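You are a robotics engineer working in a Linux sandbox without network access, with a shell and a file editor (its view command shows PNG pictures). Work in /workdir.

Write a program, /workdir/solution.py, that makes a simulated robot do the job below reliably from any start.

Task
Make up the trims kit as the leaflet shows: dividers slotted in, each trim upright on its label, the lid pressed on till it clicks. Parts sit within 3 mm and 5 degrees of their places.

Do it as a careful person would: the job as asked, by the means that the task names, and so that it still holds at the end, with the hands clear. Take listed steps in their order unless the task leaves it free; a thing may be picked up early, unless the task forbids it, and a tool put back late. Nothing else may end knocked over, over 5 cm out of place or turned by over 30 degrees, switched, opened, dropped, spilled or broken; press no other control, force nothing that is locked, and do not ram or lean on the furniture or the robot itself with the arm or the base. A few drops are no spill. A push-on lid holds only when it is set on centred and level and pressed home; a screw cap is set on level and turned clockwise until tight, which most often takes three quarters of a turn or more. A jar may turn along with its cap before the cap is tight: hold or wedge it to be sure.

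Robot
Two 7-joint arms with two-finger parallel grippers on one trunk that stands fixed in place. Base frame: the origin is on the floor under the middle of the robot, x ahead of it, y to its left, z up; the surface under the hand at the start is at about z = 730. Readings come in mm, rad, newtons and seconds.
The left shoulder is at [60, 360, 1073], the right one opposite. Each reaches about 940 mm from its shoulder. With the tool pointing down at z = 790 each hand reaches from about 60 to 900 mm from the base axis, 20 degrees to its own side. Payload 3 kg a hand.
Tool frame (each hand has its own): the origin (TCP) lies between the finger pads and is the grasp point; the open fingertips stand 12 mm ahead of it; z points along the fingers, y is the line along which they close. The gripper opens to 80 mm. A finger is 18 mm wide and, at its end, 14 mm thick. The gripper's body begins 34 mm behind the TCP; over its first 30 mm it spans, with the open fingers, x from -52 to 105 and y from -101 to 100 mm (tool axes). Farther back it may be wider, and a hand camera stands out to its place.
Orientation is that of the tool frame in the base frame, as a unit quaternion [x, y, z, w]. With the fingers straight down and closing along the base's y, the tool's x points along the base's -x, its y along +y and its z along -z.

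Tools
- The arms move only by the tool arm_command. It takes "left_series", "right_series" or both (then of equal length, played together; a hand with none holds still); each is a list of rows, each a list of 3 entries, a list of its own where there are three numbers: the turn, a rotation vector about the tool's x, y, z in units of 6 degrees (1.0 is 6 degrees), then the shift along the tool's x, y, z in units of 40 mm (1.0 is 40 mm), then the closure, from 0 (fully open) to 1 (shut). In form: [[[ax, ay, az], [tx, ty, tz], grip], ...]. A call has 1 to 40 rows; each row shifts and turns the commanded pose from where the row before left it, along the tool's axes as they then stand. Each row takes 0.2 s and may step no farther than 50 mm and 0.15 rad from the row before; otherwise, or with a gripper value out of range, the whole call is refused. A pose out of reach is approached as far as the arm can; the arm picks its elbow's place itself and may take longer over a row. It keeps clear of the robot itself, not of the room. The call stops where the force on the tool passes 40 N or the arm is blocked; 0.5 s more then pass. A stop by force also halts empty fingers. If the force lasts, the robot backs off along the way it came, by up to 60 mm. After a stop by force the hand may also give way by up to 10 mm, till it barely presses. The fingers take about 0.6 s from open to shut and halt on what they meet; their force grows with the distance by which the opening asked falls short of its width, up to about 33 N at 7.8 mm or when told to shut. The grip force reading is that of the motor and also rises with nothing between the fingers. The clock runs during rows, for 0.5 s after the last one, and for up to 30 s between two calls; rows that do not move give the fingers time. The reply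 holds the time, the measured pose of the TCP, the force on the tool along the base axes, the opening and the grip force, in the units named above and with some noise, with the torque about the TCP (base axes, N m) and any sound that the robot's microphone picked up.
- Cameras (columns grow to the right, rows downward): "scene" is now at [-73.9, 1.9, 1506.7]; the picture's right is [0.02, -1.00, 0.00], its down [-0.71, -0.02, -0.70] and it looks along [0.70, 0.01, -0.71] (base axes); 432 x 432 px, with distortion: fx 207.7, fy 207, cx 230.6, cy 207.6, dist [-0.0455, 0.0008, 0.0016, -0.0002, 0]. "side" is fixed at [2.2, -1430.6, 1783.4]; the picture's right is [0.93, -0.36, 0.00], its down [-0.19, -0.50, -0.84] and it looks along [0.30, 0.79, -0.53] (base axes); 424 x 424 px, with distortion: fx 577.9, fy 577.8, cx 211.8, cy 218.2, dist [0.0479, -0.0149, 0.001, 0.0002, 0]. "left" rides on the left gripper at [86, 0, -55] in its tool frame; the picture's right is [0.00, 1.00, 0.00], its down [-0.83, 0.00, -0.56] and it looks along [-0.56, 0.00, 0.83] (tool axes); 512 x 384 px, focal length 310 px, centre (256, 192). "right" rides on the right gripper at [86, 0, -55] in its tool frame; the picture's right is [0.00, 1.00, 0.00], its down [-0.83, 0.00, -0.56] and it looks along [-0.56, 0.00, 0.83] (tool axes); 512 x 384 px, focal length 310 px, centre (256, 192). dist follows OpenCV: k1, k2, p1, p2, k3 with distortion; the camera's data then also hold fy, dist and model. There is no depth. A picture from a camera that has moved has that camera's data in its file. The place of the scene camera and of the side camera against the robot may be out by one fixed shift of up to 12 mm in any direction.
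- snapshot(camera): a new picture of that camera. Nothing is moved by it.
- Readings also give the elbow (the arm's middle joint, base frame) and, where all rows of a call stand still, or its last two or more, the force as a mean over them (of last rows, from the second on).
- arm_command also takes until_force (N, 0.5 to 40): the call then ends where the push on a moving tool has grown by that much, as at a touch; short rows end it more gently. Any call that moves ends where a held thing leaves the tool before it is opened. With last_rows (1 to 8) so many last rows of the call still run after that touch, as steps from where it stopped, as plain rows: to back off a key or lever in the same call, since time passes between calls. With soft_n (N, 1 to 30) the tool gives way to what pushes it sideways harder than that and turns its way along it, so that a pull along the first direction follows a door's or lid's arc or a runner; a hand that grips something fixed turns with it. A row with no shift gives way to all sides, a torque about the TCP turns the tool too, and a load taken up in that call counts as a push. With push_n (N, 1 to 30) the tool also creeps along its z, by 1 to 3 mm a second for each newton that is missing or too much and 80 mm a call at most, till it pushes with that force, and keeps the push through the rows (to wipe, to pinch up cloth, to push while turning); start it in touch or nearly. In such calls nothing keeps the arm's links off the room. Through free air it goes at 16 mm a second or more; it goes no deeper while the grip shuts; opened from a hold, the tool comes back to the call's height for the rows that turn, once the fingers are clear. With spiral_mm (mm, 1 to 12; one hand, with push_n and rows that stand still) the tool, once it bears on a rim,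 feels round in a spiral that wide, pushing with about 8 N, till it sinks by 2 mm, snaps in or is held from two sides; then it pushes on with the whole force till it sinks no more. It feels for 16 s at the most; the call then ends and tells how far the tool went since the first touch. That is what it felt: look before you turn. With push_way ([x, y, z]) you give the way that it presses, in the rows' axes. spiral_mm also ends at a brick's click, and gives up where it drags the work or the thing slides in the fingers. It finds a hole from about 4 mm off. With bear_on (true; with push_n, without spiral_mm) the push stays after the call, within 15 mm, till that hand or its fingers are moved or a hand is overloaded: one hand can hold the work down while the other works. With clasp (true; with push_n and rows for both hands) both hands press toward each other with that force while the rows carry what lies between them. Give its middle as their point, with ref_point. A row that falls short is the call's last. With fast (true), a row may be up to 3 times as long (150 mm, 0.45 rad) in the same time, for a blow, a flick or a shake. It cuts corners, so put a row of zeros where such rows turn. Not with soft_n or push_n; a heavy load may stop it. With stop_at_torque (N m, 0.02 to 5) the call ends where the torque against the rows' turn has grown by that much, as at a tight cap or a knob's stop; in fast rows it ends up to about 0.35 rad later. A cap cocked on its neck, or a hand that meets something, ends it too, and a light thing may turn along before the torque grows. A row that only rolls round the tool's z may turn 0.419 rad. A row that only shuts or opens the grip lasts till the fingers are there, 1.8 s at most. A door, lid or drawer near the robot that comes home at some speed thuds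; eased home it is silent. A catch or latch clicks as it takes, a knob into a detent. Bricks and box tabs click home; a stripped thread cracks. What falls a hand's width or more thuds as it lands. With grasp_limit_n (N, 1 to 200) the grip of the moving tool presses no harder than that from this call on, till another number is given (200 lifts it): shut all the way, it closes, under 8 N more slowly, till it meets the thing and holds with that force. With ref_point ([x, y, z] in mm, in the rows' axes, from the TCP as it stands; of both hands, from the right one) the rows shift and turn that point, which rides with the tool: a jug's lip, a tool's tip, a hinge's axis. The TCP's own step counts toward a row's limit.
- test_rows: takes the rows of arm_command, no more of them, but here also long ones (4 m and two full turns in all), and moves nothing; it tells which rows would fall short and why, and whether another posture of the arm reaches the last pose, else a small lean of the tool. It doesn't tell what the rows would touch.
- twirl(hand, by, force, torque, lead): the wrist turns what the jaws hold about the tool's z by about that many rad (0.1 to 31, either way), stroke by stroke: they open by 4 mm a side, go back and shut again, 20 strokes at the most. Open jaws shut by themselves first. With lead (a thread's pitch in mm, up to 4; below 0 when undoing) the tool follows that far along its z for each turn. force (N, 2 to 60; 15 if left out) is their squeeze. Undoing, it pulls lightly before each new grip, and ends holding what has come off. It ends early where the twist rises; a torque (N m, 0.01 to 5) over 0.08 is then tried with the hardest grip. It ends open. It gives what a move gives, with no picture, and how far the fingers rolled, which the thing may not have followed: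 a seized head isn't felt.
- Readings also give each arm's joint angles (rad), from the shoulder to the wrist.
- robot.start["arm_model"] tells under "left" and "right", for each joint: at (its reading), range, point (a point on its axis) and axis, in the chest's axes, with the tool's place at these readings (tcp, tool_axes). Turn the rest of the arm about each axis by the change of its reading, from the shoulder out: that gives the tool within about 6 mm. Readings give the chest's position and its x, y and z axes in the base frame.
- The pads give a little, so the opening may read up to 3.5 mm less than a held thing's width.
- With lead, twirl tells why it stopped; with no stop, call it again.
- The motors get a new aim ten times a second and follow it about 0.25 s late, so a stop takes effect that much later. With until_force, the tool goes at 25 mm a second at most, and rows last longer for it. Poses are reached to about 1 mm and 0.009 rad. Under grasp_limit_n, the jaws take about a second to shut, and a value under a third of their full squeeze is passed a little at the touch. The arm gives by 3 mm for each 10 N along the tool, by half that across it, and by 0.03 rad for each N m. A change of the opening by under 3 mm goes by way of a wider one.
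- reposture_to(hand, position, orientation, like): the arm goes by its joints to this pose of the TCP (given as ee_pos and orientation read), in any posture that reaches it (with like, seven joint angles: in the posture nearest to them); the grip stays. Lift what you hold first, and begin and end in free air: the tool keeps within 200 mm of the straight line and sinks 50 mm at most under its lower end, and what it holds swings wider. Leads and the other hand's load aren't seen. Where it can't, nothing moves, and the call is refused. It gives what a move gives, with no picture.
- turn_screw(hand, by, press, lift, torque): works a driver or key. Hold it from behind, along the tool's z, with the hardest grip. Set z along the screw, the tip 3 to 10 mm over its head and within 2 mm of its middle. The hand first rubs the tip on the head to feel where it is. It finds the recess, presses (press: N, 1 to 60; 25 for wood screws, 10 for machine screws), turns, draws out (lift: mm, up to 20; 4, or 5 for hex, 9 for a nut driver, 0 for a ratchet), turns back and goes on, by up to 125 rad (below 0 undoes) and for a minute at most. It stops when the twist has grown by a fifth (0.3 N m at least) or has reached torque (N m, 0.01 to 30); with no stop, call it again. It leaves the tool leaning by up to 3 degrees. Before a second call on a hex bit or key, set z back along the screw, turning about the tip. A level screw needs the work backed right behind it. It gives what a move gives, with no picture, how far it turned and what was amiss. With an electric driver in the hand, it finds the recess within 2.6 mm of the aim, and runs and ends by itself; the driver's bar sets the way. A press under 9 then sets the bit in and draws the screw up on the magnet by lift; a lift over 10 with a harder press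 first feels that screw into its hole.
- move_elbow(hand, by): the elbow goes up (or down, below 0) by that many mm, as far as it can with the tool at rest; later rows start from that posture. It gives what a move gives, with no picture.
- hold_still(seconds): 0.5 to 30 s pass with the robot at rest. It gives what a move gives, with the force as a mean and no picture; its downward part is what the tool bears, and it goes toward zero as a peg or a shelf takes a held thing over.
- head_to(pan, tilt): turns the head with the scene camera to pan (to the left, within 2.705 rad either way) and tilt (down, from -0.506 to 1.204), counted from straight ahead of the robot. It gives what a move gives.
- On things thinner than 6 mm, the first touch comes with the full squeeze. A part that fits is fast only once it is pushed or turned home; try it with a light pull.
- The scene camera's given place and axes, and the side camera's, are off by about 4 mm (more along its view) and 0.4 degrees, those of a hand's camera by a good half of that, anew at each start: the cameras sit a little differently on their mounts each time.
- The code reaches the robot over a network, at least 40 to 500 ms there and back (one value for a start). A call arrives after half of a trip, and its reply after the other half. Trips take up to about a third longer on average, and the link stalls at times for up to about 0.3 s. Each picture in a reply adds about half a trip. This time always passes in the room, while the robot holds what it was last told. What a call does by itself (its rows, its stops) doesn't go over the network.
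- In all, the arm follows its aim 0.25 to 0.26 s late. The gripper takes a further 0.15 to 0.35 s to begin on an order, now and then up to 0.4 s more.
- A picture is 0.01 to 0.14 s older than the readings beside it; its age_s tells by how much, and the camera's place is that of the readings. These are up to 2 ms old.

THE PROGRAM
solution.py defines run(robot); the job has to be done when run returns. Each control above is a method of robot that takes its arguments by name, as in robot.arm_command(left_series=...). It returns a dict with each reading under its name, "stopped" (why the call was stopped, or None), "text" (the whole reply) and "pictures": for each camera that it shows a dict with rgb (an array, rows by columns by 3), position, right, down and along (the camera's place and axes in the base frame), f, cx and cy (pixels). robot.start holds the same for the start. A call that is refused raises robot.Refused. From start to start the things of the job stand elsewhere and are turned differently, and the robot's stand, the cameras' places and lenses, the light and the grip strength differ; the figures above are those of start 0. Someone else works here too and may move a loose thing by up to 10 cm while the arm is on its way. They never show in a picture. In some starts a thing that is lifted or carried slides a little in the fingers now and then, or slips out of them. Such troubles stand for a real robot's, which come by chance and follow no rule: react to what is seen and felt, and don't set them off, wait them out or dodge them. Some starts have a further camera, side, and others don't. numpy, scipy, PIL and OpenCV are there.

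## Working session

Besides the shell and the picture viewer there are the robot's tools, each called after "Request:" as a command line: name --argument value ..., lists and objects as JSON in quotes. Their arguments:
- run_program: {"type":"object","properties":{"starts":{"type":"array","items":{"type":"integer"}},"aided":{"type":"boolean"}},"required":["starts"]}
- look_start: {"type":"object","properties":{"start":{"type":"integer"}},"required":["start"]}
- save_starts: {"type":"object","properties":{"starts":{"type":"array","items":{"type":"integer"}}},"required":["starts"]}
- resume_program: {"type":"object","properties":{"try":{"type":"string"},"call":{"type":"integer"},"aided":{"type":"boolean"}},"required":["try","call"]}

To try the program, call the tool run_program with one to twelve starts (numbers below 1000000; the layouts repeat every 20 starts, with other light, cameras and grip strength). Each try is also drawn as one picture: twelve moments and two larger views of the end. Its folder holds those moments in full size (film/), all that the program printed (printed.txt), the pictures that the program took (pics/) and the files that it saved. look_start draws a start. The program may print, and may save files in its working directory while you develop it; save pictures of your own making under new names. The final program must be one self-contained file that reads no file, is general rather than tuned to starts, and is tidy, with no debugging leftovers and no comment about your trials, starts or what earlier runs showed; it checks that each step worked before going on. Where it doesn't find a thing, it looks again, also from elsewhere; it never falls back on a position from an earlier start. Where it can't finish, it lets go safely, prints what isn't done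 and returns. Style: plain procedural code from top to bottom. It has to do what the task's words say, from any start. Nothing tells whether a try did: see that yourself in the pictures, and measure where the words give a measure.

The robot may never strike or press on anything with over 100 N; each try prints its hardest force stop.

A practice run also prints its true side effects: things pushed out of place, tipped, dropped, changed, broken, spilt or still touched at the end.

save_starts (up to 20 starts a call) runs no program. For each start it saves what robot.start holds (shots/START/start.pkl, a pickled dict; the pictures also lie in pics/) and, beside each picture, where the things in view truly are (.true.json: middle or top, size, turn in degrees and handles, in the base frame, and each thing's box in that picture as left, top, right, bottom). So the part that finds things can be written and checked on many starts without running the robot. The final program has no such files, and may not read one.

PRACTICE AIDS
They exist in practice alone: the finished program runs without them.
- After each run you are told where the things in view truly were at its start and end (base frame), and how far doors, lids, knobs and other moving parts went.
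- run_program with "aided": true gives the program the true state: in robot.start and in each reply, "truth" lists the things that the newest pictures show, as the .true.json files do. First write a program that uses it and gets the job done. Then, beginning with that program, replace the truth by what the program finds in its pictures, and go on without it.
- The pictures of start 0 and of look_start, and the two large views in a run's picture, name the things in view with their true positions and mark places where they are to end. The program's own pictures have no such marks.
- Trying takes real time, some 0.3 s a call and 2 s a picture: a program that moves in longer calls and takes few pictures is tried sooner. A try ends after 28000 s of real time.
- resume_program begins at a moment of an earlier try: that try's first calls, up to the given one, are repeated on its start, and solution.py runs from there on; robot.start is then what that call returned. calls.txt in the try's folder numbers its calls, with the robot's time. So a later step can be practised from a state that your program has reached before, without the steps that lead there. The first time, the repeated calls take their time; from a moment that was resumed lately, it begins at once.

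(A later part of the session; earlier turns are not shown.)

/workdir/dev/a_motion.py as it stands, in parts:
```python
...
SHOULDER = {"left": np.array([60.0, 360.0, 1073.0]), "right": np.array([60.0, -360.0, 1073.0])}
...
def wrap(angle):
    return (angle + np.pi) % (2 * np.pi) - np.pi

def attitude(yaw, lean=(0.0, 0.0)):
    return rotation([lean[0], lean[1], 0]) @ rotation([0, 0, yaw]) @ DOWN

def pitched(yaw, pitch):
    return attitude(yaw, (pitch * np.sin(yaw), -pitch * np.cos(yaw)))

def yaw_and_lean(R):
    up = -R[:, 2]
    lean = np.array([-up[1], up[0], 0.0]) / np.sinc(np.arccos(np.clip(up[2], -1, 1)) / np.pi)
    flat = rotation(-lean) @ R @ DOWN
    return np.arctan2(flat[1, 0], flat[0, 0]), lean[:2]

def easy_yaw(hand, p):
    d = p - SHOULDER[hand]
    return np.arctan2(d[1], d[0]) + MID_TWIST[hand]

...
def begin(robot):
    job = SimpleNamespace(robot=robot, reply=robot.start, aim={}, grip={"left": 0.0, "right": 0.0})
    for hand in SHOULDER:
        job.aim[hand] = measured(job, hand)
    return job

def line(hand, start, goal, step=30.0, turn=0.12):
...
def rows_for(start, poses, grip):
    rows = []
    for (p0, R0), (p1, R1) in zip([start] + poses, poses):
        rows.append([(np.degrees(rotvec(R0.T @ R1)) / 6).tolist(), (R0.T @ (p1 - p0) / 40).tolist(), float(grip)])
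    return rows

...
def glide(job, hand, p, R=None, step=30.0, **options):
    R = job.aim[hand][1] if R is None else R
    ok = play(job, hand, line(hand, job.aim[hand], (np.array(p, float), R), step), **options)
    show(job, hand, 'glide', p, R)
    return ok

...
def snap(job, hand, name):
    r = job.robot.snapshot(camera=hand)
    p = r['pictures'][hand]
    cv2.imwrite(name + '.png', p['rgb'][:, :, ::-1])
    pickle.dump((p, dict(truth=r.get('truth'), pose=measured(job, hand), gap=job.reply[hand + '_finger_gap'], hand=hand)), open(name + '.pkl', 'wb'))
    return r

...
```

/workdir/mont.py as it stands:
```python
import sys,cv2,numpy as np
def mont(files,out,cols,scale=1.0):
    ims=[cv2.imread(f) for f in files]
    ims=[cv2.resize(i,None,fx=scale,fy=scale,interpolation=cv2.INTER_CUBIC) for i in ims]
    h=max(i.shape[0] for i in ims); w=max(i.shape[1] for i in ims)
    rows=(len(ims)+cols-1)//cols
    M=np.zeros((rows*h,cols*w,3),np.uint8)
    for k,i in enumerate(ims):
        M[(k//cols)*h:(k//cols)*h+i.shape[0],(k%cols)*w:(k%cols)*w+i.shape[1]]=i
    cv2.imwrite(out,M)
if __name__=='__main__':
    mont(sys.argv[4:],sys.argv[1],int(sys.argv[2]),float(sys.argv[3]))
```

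```bash
cd /workdir; d=runs/005_start1; grep PROBE $d/printed.txt | cut -c1-80; grep -v PROBE $d/printed.txt | tail -n +43 | sed -e 's/stopped in row.*got"\]/STOP/' -e "s/'size': [^]]*\], //g" -e "s/'foot_top_z': //g; s/'name': //g; s/'centre': //g; s/\.0\b//g" | cut -c1-330 | head -72;  python3 mont.py v/a.png 4 1 $d/{a0,a2,a3,a4,c641,d701,t0,t2,t3,t4,t5,l0,l2,l3,l4,l5}.png
```

```text
PROBE 0 4 [419.6 602.2 738.4] [0.8, 1.4, -0.2] stopped in row 21 (left hand): th
PROBE 0 10 [421.1 602.2 731.5] [0.0, 0.3, -0.6] stopped in row 21 (left hand): t
PROBE 0 16 [419.3 602.  726.8] [-0.3, 1.8, -0.8] stopped in row 21 (left hand): 
PROBE 0 20 [420.7 604.9 721.8] [-0.2, 0.5, 0.4] stopped in row 20 (left hand): t
PROBE 0 24 [419.9 607.2 717.8] [-0.7, 1.8, 1.0] stopped in row 20 (left hand): t
PROBE 0 28 [419.4 609.2 714.1] [-0.9, 0.9, 0.1] stopped in row 19 (left hand): t
PROBE 0 33 [420.6 611.9 709.1] [-1.3, 1.7, 4.2] stopped in row 18 (left hand): t
PROBE 90 4 [419.7 578.9 738. ] [1.2, -0.1, -0.4] stopped in row 29 (left hand): 
PROBE 90 16 [420.  579.1 725.4] [0.2, -0.5, 0.2] stopped in row 29 (left hand): 
PROBE 90 28 [420.2 579.9 714.3] [-0.5, 0.7, -0.4] stopped in row 28 (left hand):
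PROBE 45 4 [418.8 598.8 737.1] [-0.3, 1.6, -1.0] stopped in row 23 (left hand): 
PROBE 45 10 [420.8 599.1 732.6] [0.1, 0.9, 0.0] stopped in row 22 (left hand): t
PROBE 45 16 [421.1 598.9 726.6] [1.0, 2.4, 0.1] stopped in row 22 (left hand): t
PROBE 45 20 [420.2 601.  721.7] [0.8, 1.1, 0.4] stopped in row 22 (left hand): t
PROBE 45 24 [419.4 602.6 718. ] [0.3, 0.0, 0.4] stopped in row 21 (left hand): t
PROBE 45 28 [420.3 604.6 714.5] [-0.1, 0.6, -0.7] stopped in row 20 (left hand):
PROBE 45 33 [420.4 607.2 708.9] [0.8, 0.6, 0.5] stopped in row 20 (left hand): t
glide l 153 [380 480 735] err [ 0.2 -0.2  7.5] [-0.2 -0.1 -0.1] F [-0.5, 0.1, 0.1] gap 35.8 0.1 STOP
glide l 155.4 [380 480 900] err [-0.1 -0.2 -0.1] [0.3 0.2 0. ] F [0.7, 1, 0.5] gap 35.8 0.1  
gap 18 r 157 [ 582.7 -237.4  985. ] err [ 0.3 -0.2  0.2] [0. 0. 0.] F [-0.7, 0.5, -0.1] gap 17.9 0  
glide r 161 [ 608 -355  820] err [ 0.3 -0.3 -0.3] [-0.1  0.2 -0.1] F [0.9, 0.6, 0.7] gap 17.9 0  
glide r 164.4 [ 608 -355  773] err [ 1.2 -0.9 -0.8] [-0.1  0.2 -0.2] F [-0.2, -0.2, -0.3] gap 17.9 0.1  
gap 0 r 165.6 [ 608. -355.  773.] err [ 0.9 -0.9 -0.8] [-0.1  0.2 -0.2] F [-0.5, -0.5, -0.2] gap 2.8 21.6  
glide r 167.7 [ 608 -355  850] err [-0.1 -0.2 -0.3] [-0.1  0.2 -0.2] F [0.4, -0.3, -1.2] gap 2.8 21.8  
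glide r 171.2 [678 -40 825] err [-0.7 -0.2 -1.8] [-0.  -0.2  0.2] F [0.4, 0.1, 0] gap 2.8 22  
[{'trims case', [678, -40, 756], 'yaw': -90, 'tilt': 0, [730, 782]}, {'long divider', [677, -40, 809], 'yaw': -90, 'tilt': 0, [789, 829]}, {'short divider', [641, -295, 758], 'yaw': -90, 'tilt': 0, [738, 778]}, {'short divider', [671, -415, 758], 'yaw': -90, 'tilt': 0, [738, 778]}, {'short divider', [701, -295, 758], 'yaw': -90,
glide r 176.7 [678 -40 760] err [ 0.  -0.7 10.4] [-0.  -0.2  0.2] F [-0.4, 0.4, 0.6] gap 2.8 22.2 STOP
gap 18 r 177.9 [678.  -40.7 770.4] err [-1.1  0.  -0.3] [0. 0. 0.] F [0, 0.6, -0.8] gap 17.7 0  
glide r 179.7 [678 -40 850] err [ 0.5  0.3 -0.1] [ 0.1  0.2 -0.3] F [-0.1, 0.2, 0.2] gap 17.7 0  
[{'trims case', [678, -40, 756], 'yaw': -90, 'tilt': 0, [730, 782]}, {'long divider', [677, -40, 756], 'yaw': -90, 'tilt': 0, [736, 776]}, {'short divider', [641, -295, 758], 'yaw': -90, 'tilt': 0, [738, 778]}, {'short divider', [671, -415, 758], 'yaw': -90, 'tilt': 0, [738, 778]}, {'short divider', [701, -295, 758], 'yaw': -90,
glide r 183.1 [ 641 -315  830] err [ 0.1 -0.3 -0.7] [ 0.1  0.2 -0.4] F [0.2, 0.1, 0.7] gap 17.7 0.2  
glide r 186.7 [ 641 -315  773] err [ 0.   0.3 -0.4] [ 0.   0.2 -0.3] F [0.3, 0.5, 0.3] gap 17.7 0.1  
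gap 0 r 187.7 [ 641. -315.  773.] err [-0.1  0.4 -0.3] [ 0.   0.2 -0.3] F [0, -0.3, -0.2] gap 2.5 21.9  
glide r 189.4 [ 641 -315  850] err [ 0.7  0.7 -0.3] [ 0.   0.2 -0.3] F [-0.2, -0.8, 0.2] gap 2.5 22.3  
glide r 193.6 [658.   21.1 850. ] err [ 0.2  1.  -1.6] [-0.2 -0.1  0.2] F [0.1, -0.1, -0.4] gap 2.5 21.9  
glide r 194.6 [658.   21.1 825. ] err [-0.3  0.1 -1.1] [-0.1  0.3 -0.2] F [0.2, -0.1, -0.5] gap 2.5 22.3  
glide r 199.8 [658.   21.1 760. ] err [ 1.8  0.7 10.6] [-0.1  0.  -0.1] F [0, -0.6, 0.4] gap 2.5 21.9 STOP
gap 14 r 201 [659.8  21.8 770.6] err [-1.1  0.2  0.2] [ 0.  -0.  -0.1] F [0.2, -0.7, 0.3] gap 14.6 0  
glide r 202.8 [658.   21.1 850. ] err [-0.2 -1.   0.7] [-0.1  0.  -0.1] F [0.2, 0.6, 0] gap 14.6 0.1  
[{'trims case', [678, -40, 756], 'yaw': -90, 'tilt': 0, [730, 782]}, {'long divider', [678, -40, 756], 'yaw': -90, 'tilt': 0, [736, 776]}, {'short divider', [678, 22, 756], 'yaw': 180, 'tilt': 0, [736, 776]}, {'short divider', [671, -415, 758], 'yaw': -90, 'tilt': 0, [738, 778]}, {'short divider', [701, -295, 758], 'yaw': -90, '
glide r 207.4 [ 671 -435  830] err [-1.3 -0.2 -0.8] [ 0.1  0.4 -0.1] F [-0.1, -0.3, 0.2] gap 14.6 0  
glide r 210.9 [ 671 -435  773] err [-0.5 -0.3 -0.9] [ 0.1  0.4 -0.2] F [0.1, -0.2, 0.5] gap 14.6 0.1  
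gap 0 r 212 [ 671. -435.  773.] err [-0.5 -0.2 -1. ] [ 0.1  0.2 -0.2] F [0, 0.4, 0.9] gap 2.7 22.2  
glide r 213.8 [ 671 -435  850] err [-0.4 -1.3 -1.2] [ 0.1  0.2 -0.1] F [0.3, -0.4, 0.9] gap 2.7 22.6  
glide r 217.9 [658 -40 850] err [-1.1 -0.2 -0.7] [0.5 0.  0.2] F [-0.7, 0.9, 0.6] gap 2.7 22.2  
glide r 218.7 [658 -40 825] err [-0.8 -0.2 -0.8] [0.5 0.  0.2] F [0.1, 0.3, 1.1] gap 2.7 22.1  
glide r 224.2 [658 -40 760] err [-0.7 -0.8 10. ] [ 0.  -0.1  0.1] F [-0.5, -0.2, 1.1] gap 2.7 22.1 STOP
gap 14 r 225.6 [657.3 -40.8 770. ] err [-0.1  0.1  0. ] [ 0.   0.1 -0.1] F [0.4, 0.3, -0.5] gap 13.8 0  
glide r 227.4 [658 -40 850] err [1.6 0.2 0. ] [0.1 0.3 0.1] F [0.3, -0.1, 0.6] gap 13.8 0  
[{'trims case', [678, -41, 756], 'yaw': -90, 'tilt': 0, [730, 782]}, {'long divider', [678, -41, 756], 'yaw': -90, 'tilt': 0, [736, 776]}, {'short divider', [678, 21, 756], 'yaw': 180, 'tilt': 0, [736, 776]}, {'short divider', [677, -41, 756], 'yaw': -180, 'tilt': 0, [736, 776]}, {'short divider', [701, -295, 758], 'yaw': -90, '
glide r 231.6 [ 701 -315  830] err [-0.2 -1.1 -0.9] [-0.1  0.2 -0.2] F [0.1, -0.1, -0.1] gap 13.8 0  
glide r 235.2 [ 701 -315  773] err [-1.1  0.  -0.7] [-0.1  0.2 -0.2] F [0.6, -0.2, -1.2] gap 13.8 0.1  
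gap 0 r 236.2 [ 701. -315.  773.] err [-1.1  0.2 -1.4] [-0.1  0.1 -0.2] F [0.9, -0.8, 1] gap 2.6 21.9  
glide r 238 [ 701 -315  850] err [-0.9  0.7 -1.3] [-0.1  0.2 -0.2] F [0.4, -0.5, 0.4] gap 2.6 22  
glide r 242.2 [ 658.  -101.1  850. ] err [ 1.1 -0.7 -0.5] [ 0.1  0.3 -0.2] F [0.4, -0.5, -0.4] gap 2.6 22.1  
glide r 243.1 [ 658.  -101.1  825. ] err [ 0.5  0.2 -1.4] [ 0.1  0.3 -0.1] F [0.6, -0.8, -1] gap 2.6 22.1  
glide r 248.8 [ 658.  -101.1  760. ] err [0.4 0.2 9. ] [ 0.1  0.  -0.1] F [-0.8, -0.7, -0.6] gap 2.6 22.3 STOP
gap 14 r 250.3 [ 658.4 -100.9  769. ] err [0. 0. 0.] [0.  0.5 0. ] F [0.2, 0.2, 0.1] gap 13.5 0.1  
glide r 252.1 [ 658.  -101.1  850. ] err [-0.3 -0.4 -0.1] [ 0.1  0.5 -0.1] F [0, 0.5, 0.3] gap 13.5 0  
[{'trims case', [678, -40, 756], 'yaw': -90, 'tilt': 0, [730, 782]}, {'long divider', [678, -40, 756], 'yaw': -90, 'tilt': 0, [736, 776]}, {'short divider', [678, 21, 756], 'yaw': 180, 'tilt': 0, [736, 776]}, {'short divider', [678, -40, 756], 'yaw': -180, 'tilt': 0, [736, 776]}, {'short divider', [679, -101, 756], 'yaw': 180, '
gap 50 r 253.4 [ 658.  -101.1  850. ] err [-0.3 -0.4  0. ] [ 0.1  0.5 -0.1] F [0.3, 0, 0.4] gap 49.8 0.1  
glide r 256 [ 548 -106  820] err [ 0.  -0.1  0.7] [ 0.1  0.4 -0.2] F [0.4, -0.1, 0.2] gap 49.8 0.1  
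glide r 259.8 [ 548 -106  763] err [-0.2  0.1 -0.2] [ 0.1  0.4 -0.2] F [0.6, 0.1, -0.6] gap 49.8 0.1  
gap 0 r 261 [ 548. -106.  763.] err [-0.1  0.  -0.2] [ 0.1  0.4 -0.2] F [0, 0.1, -0.4] gap 32.8 22.4  
glide r 263 [ 548 -106  840] err [ 0.6 -0.7  0.3] [ 0.1  0.4 -0.2] F [-0.1, -0.4, -1] gap 32.8 21.8  
glide r 265.2 [ 644.2 -131.7  840. ] err [-0.5 -1.1 -1.5] [-0.1  0.2 -0.1] F [0.7, 0.4, -0.7] gap 32.8 22.7  
glide r 266.2 [ 644.2 -131.7  800. ] err [-2.   0.2  0.2] [ 0.1  0.1 -0.1] F [0, 0.2, -0.3] gap 32.8 21.9  
glide r 269.4 [ 644.2 -131.7  760. ] err [-0.2  0.7 21.9] [ 0.1  0.1 -0.1] F [0.5, 0.7, -0.4] gap 32.8 22.2 STOP
[{'trims case', [678, -40, 756], 'yaw': -90, 'tilt': 0, [730, 782]}, {'press stud tin', [644, -131, 763], 'yaw': 76, 'tilt': 0, [749, 777]}]
gap 38 r 271.1 [ 644.  -131.   781.9] err [0.2 0.  0.1] [-0.1 -0.   0. ] F [0.5, 0.3, 0] gap 36.9 0  
glide r 273.9 [ 644.2 -131.7  840. ] err [-0.   0.1 -0.7] [ 0.1  0.1 -0.1] F [-0.6, 0.4, 0.6] gap 37.6 0  
[{'trims case', [679, -56, 756], 'yaw': -91, 'tilt': 0, [730, 782]}, {'press stud tin', [644, -138, 753], 'yaw': 6, 'tilt': 89, [731, 775]}]
gap 40 r 275.7 [ 644.2 -131.7  840. ] err [-0.   0.1 -0.8] [ 0.1  0.1 -0.1] F [-0.1, 0.9, 0.8] gap 39.7 0.1  
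glide r 279.1 [ 801 -355  840] err [1.7 0.  0.3] [-0.2  0.2 -0.1] F [-0.1, 0.4, -0.3] gap 39.7 0.1  
glide r 286.1 [ 801 -355  755] err [ 0.8 -0.3  5.3] [-0.2  0.2 -0.2] F [-0.7, 0.1, 0.8] gap 39.6 0.1 STOP
glide r 286.9 [ 801.8 -355.3  763.3] err [ 0.1  0.4 -0.2] [0.2 0.1 0.2] F [-0.3, 0.3, -0.3] gap 39.9 0  
gap 0 r 288.3 [ 801.8 -355.3  763.3] err [ 0.3  0.1 -0.4] [0.2 0.1 0.2] F [0.7, -1.8, -0.7] gap 15.8 22  
glide r 290.3 [ 801 -355  850] err [-2. -1. -2.] [ 0.2 -0.   0.2] F [0.7, -0.1, -1.3] gap 15.8 22.4  
glide r 294.1 [678 -40 850] err [-1.5 -1.8 -0.9] [ 0.2 -0.1  0.2] F [-0.6, 0.2, -1.1] gap 15.8 22.2  
glide r 294.9 [678 -40 820] err [-0.8  0.  -1.5] [ 0.2 -0.1  0.2] F [-0.8, 0.4, 0] gap 15.8 22.4  
glide r 297.6 [678. -40. 790.] err [ 0.  -0.7 16.9] [ 0.2 -0.1  0.2] F [0.8, 0.2, -0.4] gap 15.8 21.7 STOP
glide r 298.9 [678.  -40.7 776.9] err [-0.7 -0.4 29.9] [ 0.2 -0.1  0.2] F [0, 0.2, -1.1] gap 15.8 22.2 STOP
glide r 300.5 [677.3 -41.1 776.8] err [ 0.4  0.3 30. ] [ 0.2 -0.1  0.2] F [-0.9, 0.3, 0.3] gap 15.8 22.5 STOP
glide r 302 [677.7 -40.8 776.8] err [-0.2  0.2 30. ] [ 0.2 -0.1  0.2] F [0.4, -0.6, 0.8] gap 15.8 21.7 STOP
glide r 303.8 [677.5 -40.6 776.8] err [ 0.   0.9 30.2] [-0.  -0.3  0.2] F [-0.2, -0.3, 0] gap 15.8 22.3 STOP
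[{'trims case', [679, -56, 756], 'yaw': -91, 'tilt': 0, [730, 782]}, {'trims case lid', [678, -40, 796], 'yaw': -90, 'tilt': 0, [781, 811]}]
gap 40 r 305.2 [677.5 -39.7 807. ] err [-0.7 -0.1 -0.3] [0. 0. 0.] F [0.5, -0.2, 0] gap 39.5 0  
glide r 307.2 [678 -40 900] err [ 0.5 -0.7 -0.4] [0.  0.2 0.2] F [0, 0, -0.4] gap 39.5 0  
[{'trims case', [679, -56, 756], 'yaw': -91, 'tilt': 0, [730, 782]}, {'trims case lid', [677, -39, 796], 'yaw': -90, 'tilt': 3, [774, 817]}]
```

View /workdir/v/a.png

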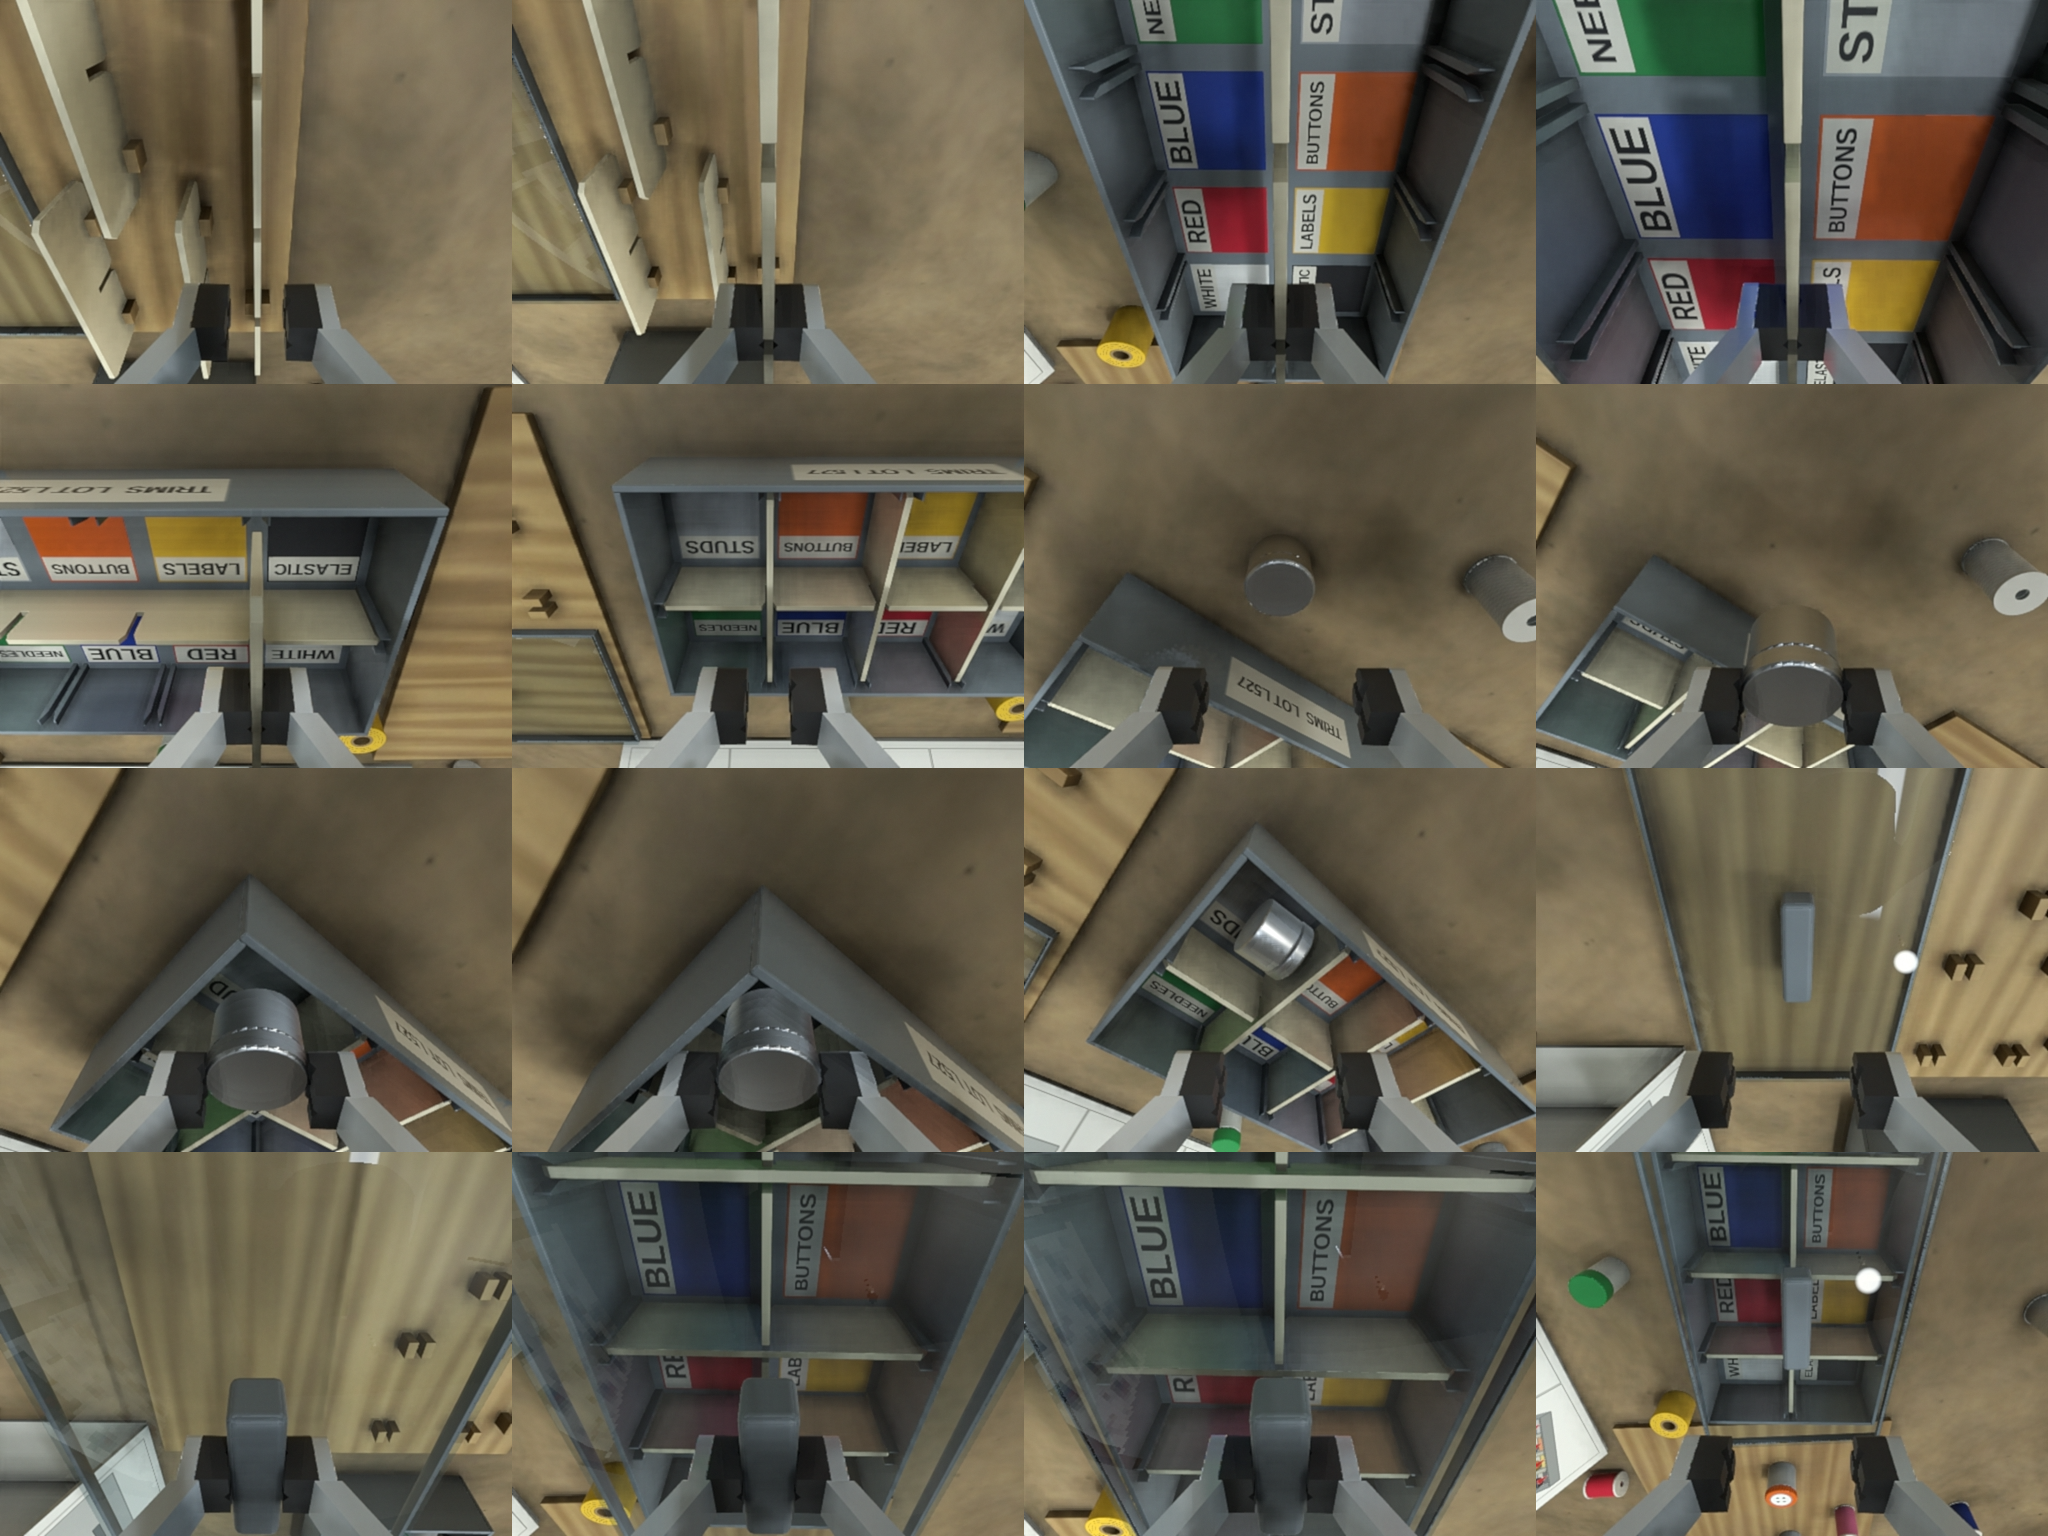

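```bash
cd /workdir; cat > dev/x5.py <<'E'
def both(job,goals):
    paths={h:line(h,job.aim[h],g,40) for h,g in goals.items()}
    n=max(len(p) for p in paths.values())
    paths={h:p+[p[-1]]*(n-len(p)) for h,p in paths.items()}
    job.reply=job.robot.arm_command(**{h+'_series':rows_for(job.aim[h],p,job.grip[h]) for h,p in paths.items()})
    for h in goals: job.aim[h]=paths[h][-1]
    if job.reply['stopped']: print(job.reply['stopped'])
CAM=np.array([86.,0,-55]); AX=np.array([-.5625,0,.8268])
def view(target,yaw,pitch,dist):
    R=pitched(yaw,pitch); return np.array(target,float)-R@(AX*dist+CAM),R
def reach(h,p,R):
    f=p-R[:,2]*207; d=SHOULDER[h]-f; a=d@R[:,2]; return np.hypot(np.linalg.norm(d-a*R[:,2])-88,a)
def run(robot):
    job=begin(robot); rad=np.radians; R=pitched(0,rad(-15)); T={}
    def keep(r):
        for t in r['truth']: T[t['name']]=t
    for i,(x,yr,yl) in enumerate([(460,-480,160),(460,-160,480),(710,-160,480),(710,-480,160)]):
        both(job,{'right':(np.array([x,yr,985.]),R),'left':(np.array([x,yl,985.]),R)})
        keep(snap(job,'right','s%dr'%i)); keep(snap(job,'left','s%dl'%i))
    park={'right':(np.array([480,-450,960.]),attitude(0)),'left':(np.array([480,450,960.]),attitude(0))}
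    both(job,park)
    c=np.array(T['trims case']['centre'][:2]+[736])
    def ok(h,p,R): return reach(h,p,R)<705 and abs(wrap(yaw_and_lean(R)[0]-easy_yaw(h,p)))<rad(148) and p[0]<T['trims kit leaflet']['centre'][0]-130
    T.setdefault('trims kit leaflet',dict(centre=[T['long divider']['centre'][0]+375]))
    h='right'
    for i,(yaw,pitch,dist) in enumerate([(-60,-12,215),(20,-15,235),(100,-12,215),(180,-5,200)]):
        p,R=view(c,rad(yaw),rad(pitch),dist)
        if ok(h,p,R): glide(job,h,p,R,40); keep(snap(job,h,'c%dr'%i))
    d=np.array(T['long divider']['centre'])+[45,0,20]
    p,R=view(d,rad(90),rad(-25),215); glide(job,h,p,R,40); snap(job,h,'d0r')
    l=T['trims case lid']; d=np.array(l['centre'])
    p,R=view(d,0,0,240); glide(job,h,p,R,40); snap(job,h,'l0r')
    both(job,park)
    rng=np.random.default_rng(int(c[0]))
    trims=[t for n,t in T.items() if any(w in n for w in('spool','tube','roll','pot','tin'))]
    trims.sort(key=lambda t:-(2*(t['tilt']>5)+1.5*('tin' in t['name'])+.5*('white' in t['name'])+rng.random()))
    trims=sorted(trims[:5],key=lambda t:t['centre'][1]); last='right'
    for i,t in enumerate(trims):
        h='left' if t['centre'][1]>0 else 'right'
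        if h!=last: both(job,park); last=h
        for k in range(200):
            R=pitched(rad(rng.uniform(-1,1)*(100 if k<30 else 30)),0 if k<60 else rad(25)); p=np.array(t['centre'])-R[:,2]*(65 if k<100 else 90)
            if ok(h,p,R) or k>150: break
        glide(job,h,p,R,40); snap(job,h,'t%d%s'%(i,h[0]))
E
cat dev/a_motion.py dev/x5.py > solution.py
```

```text
(no output)
```

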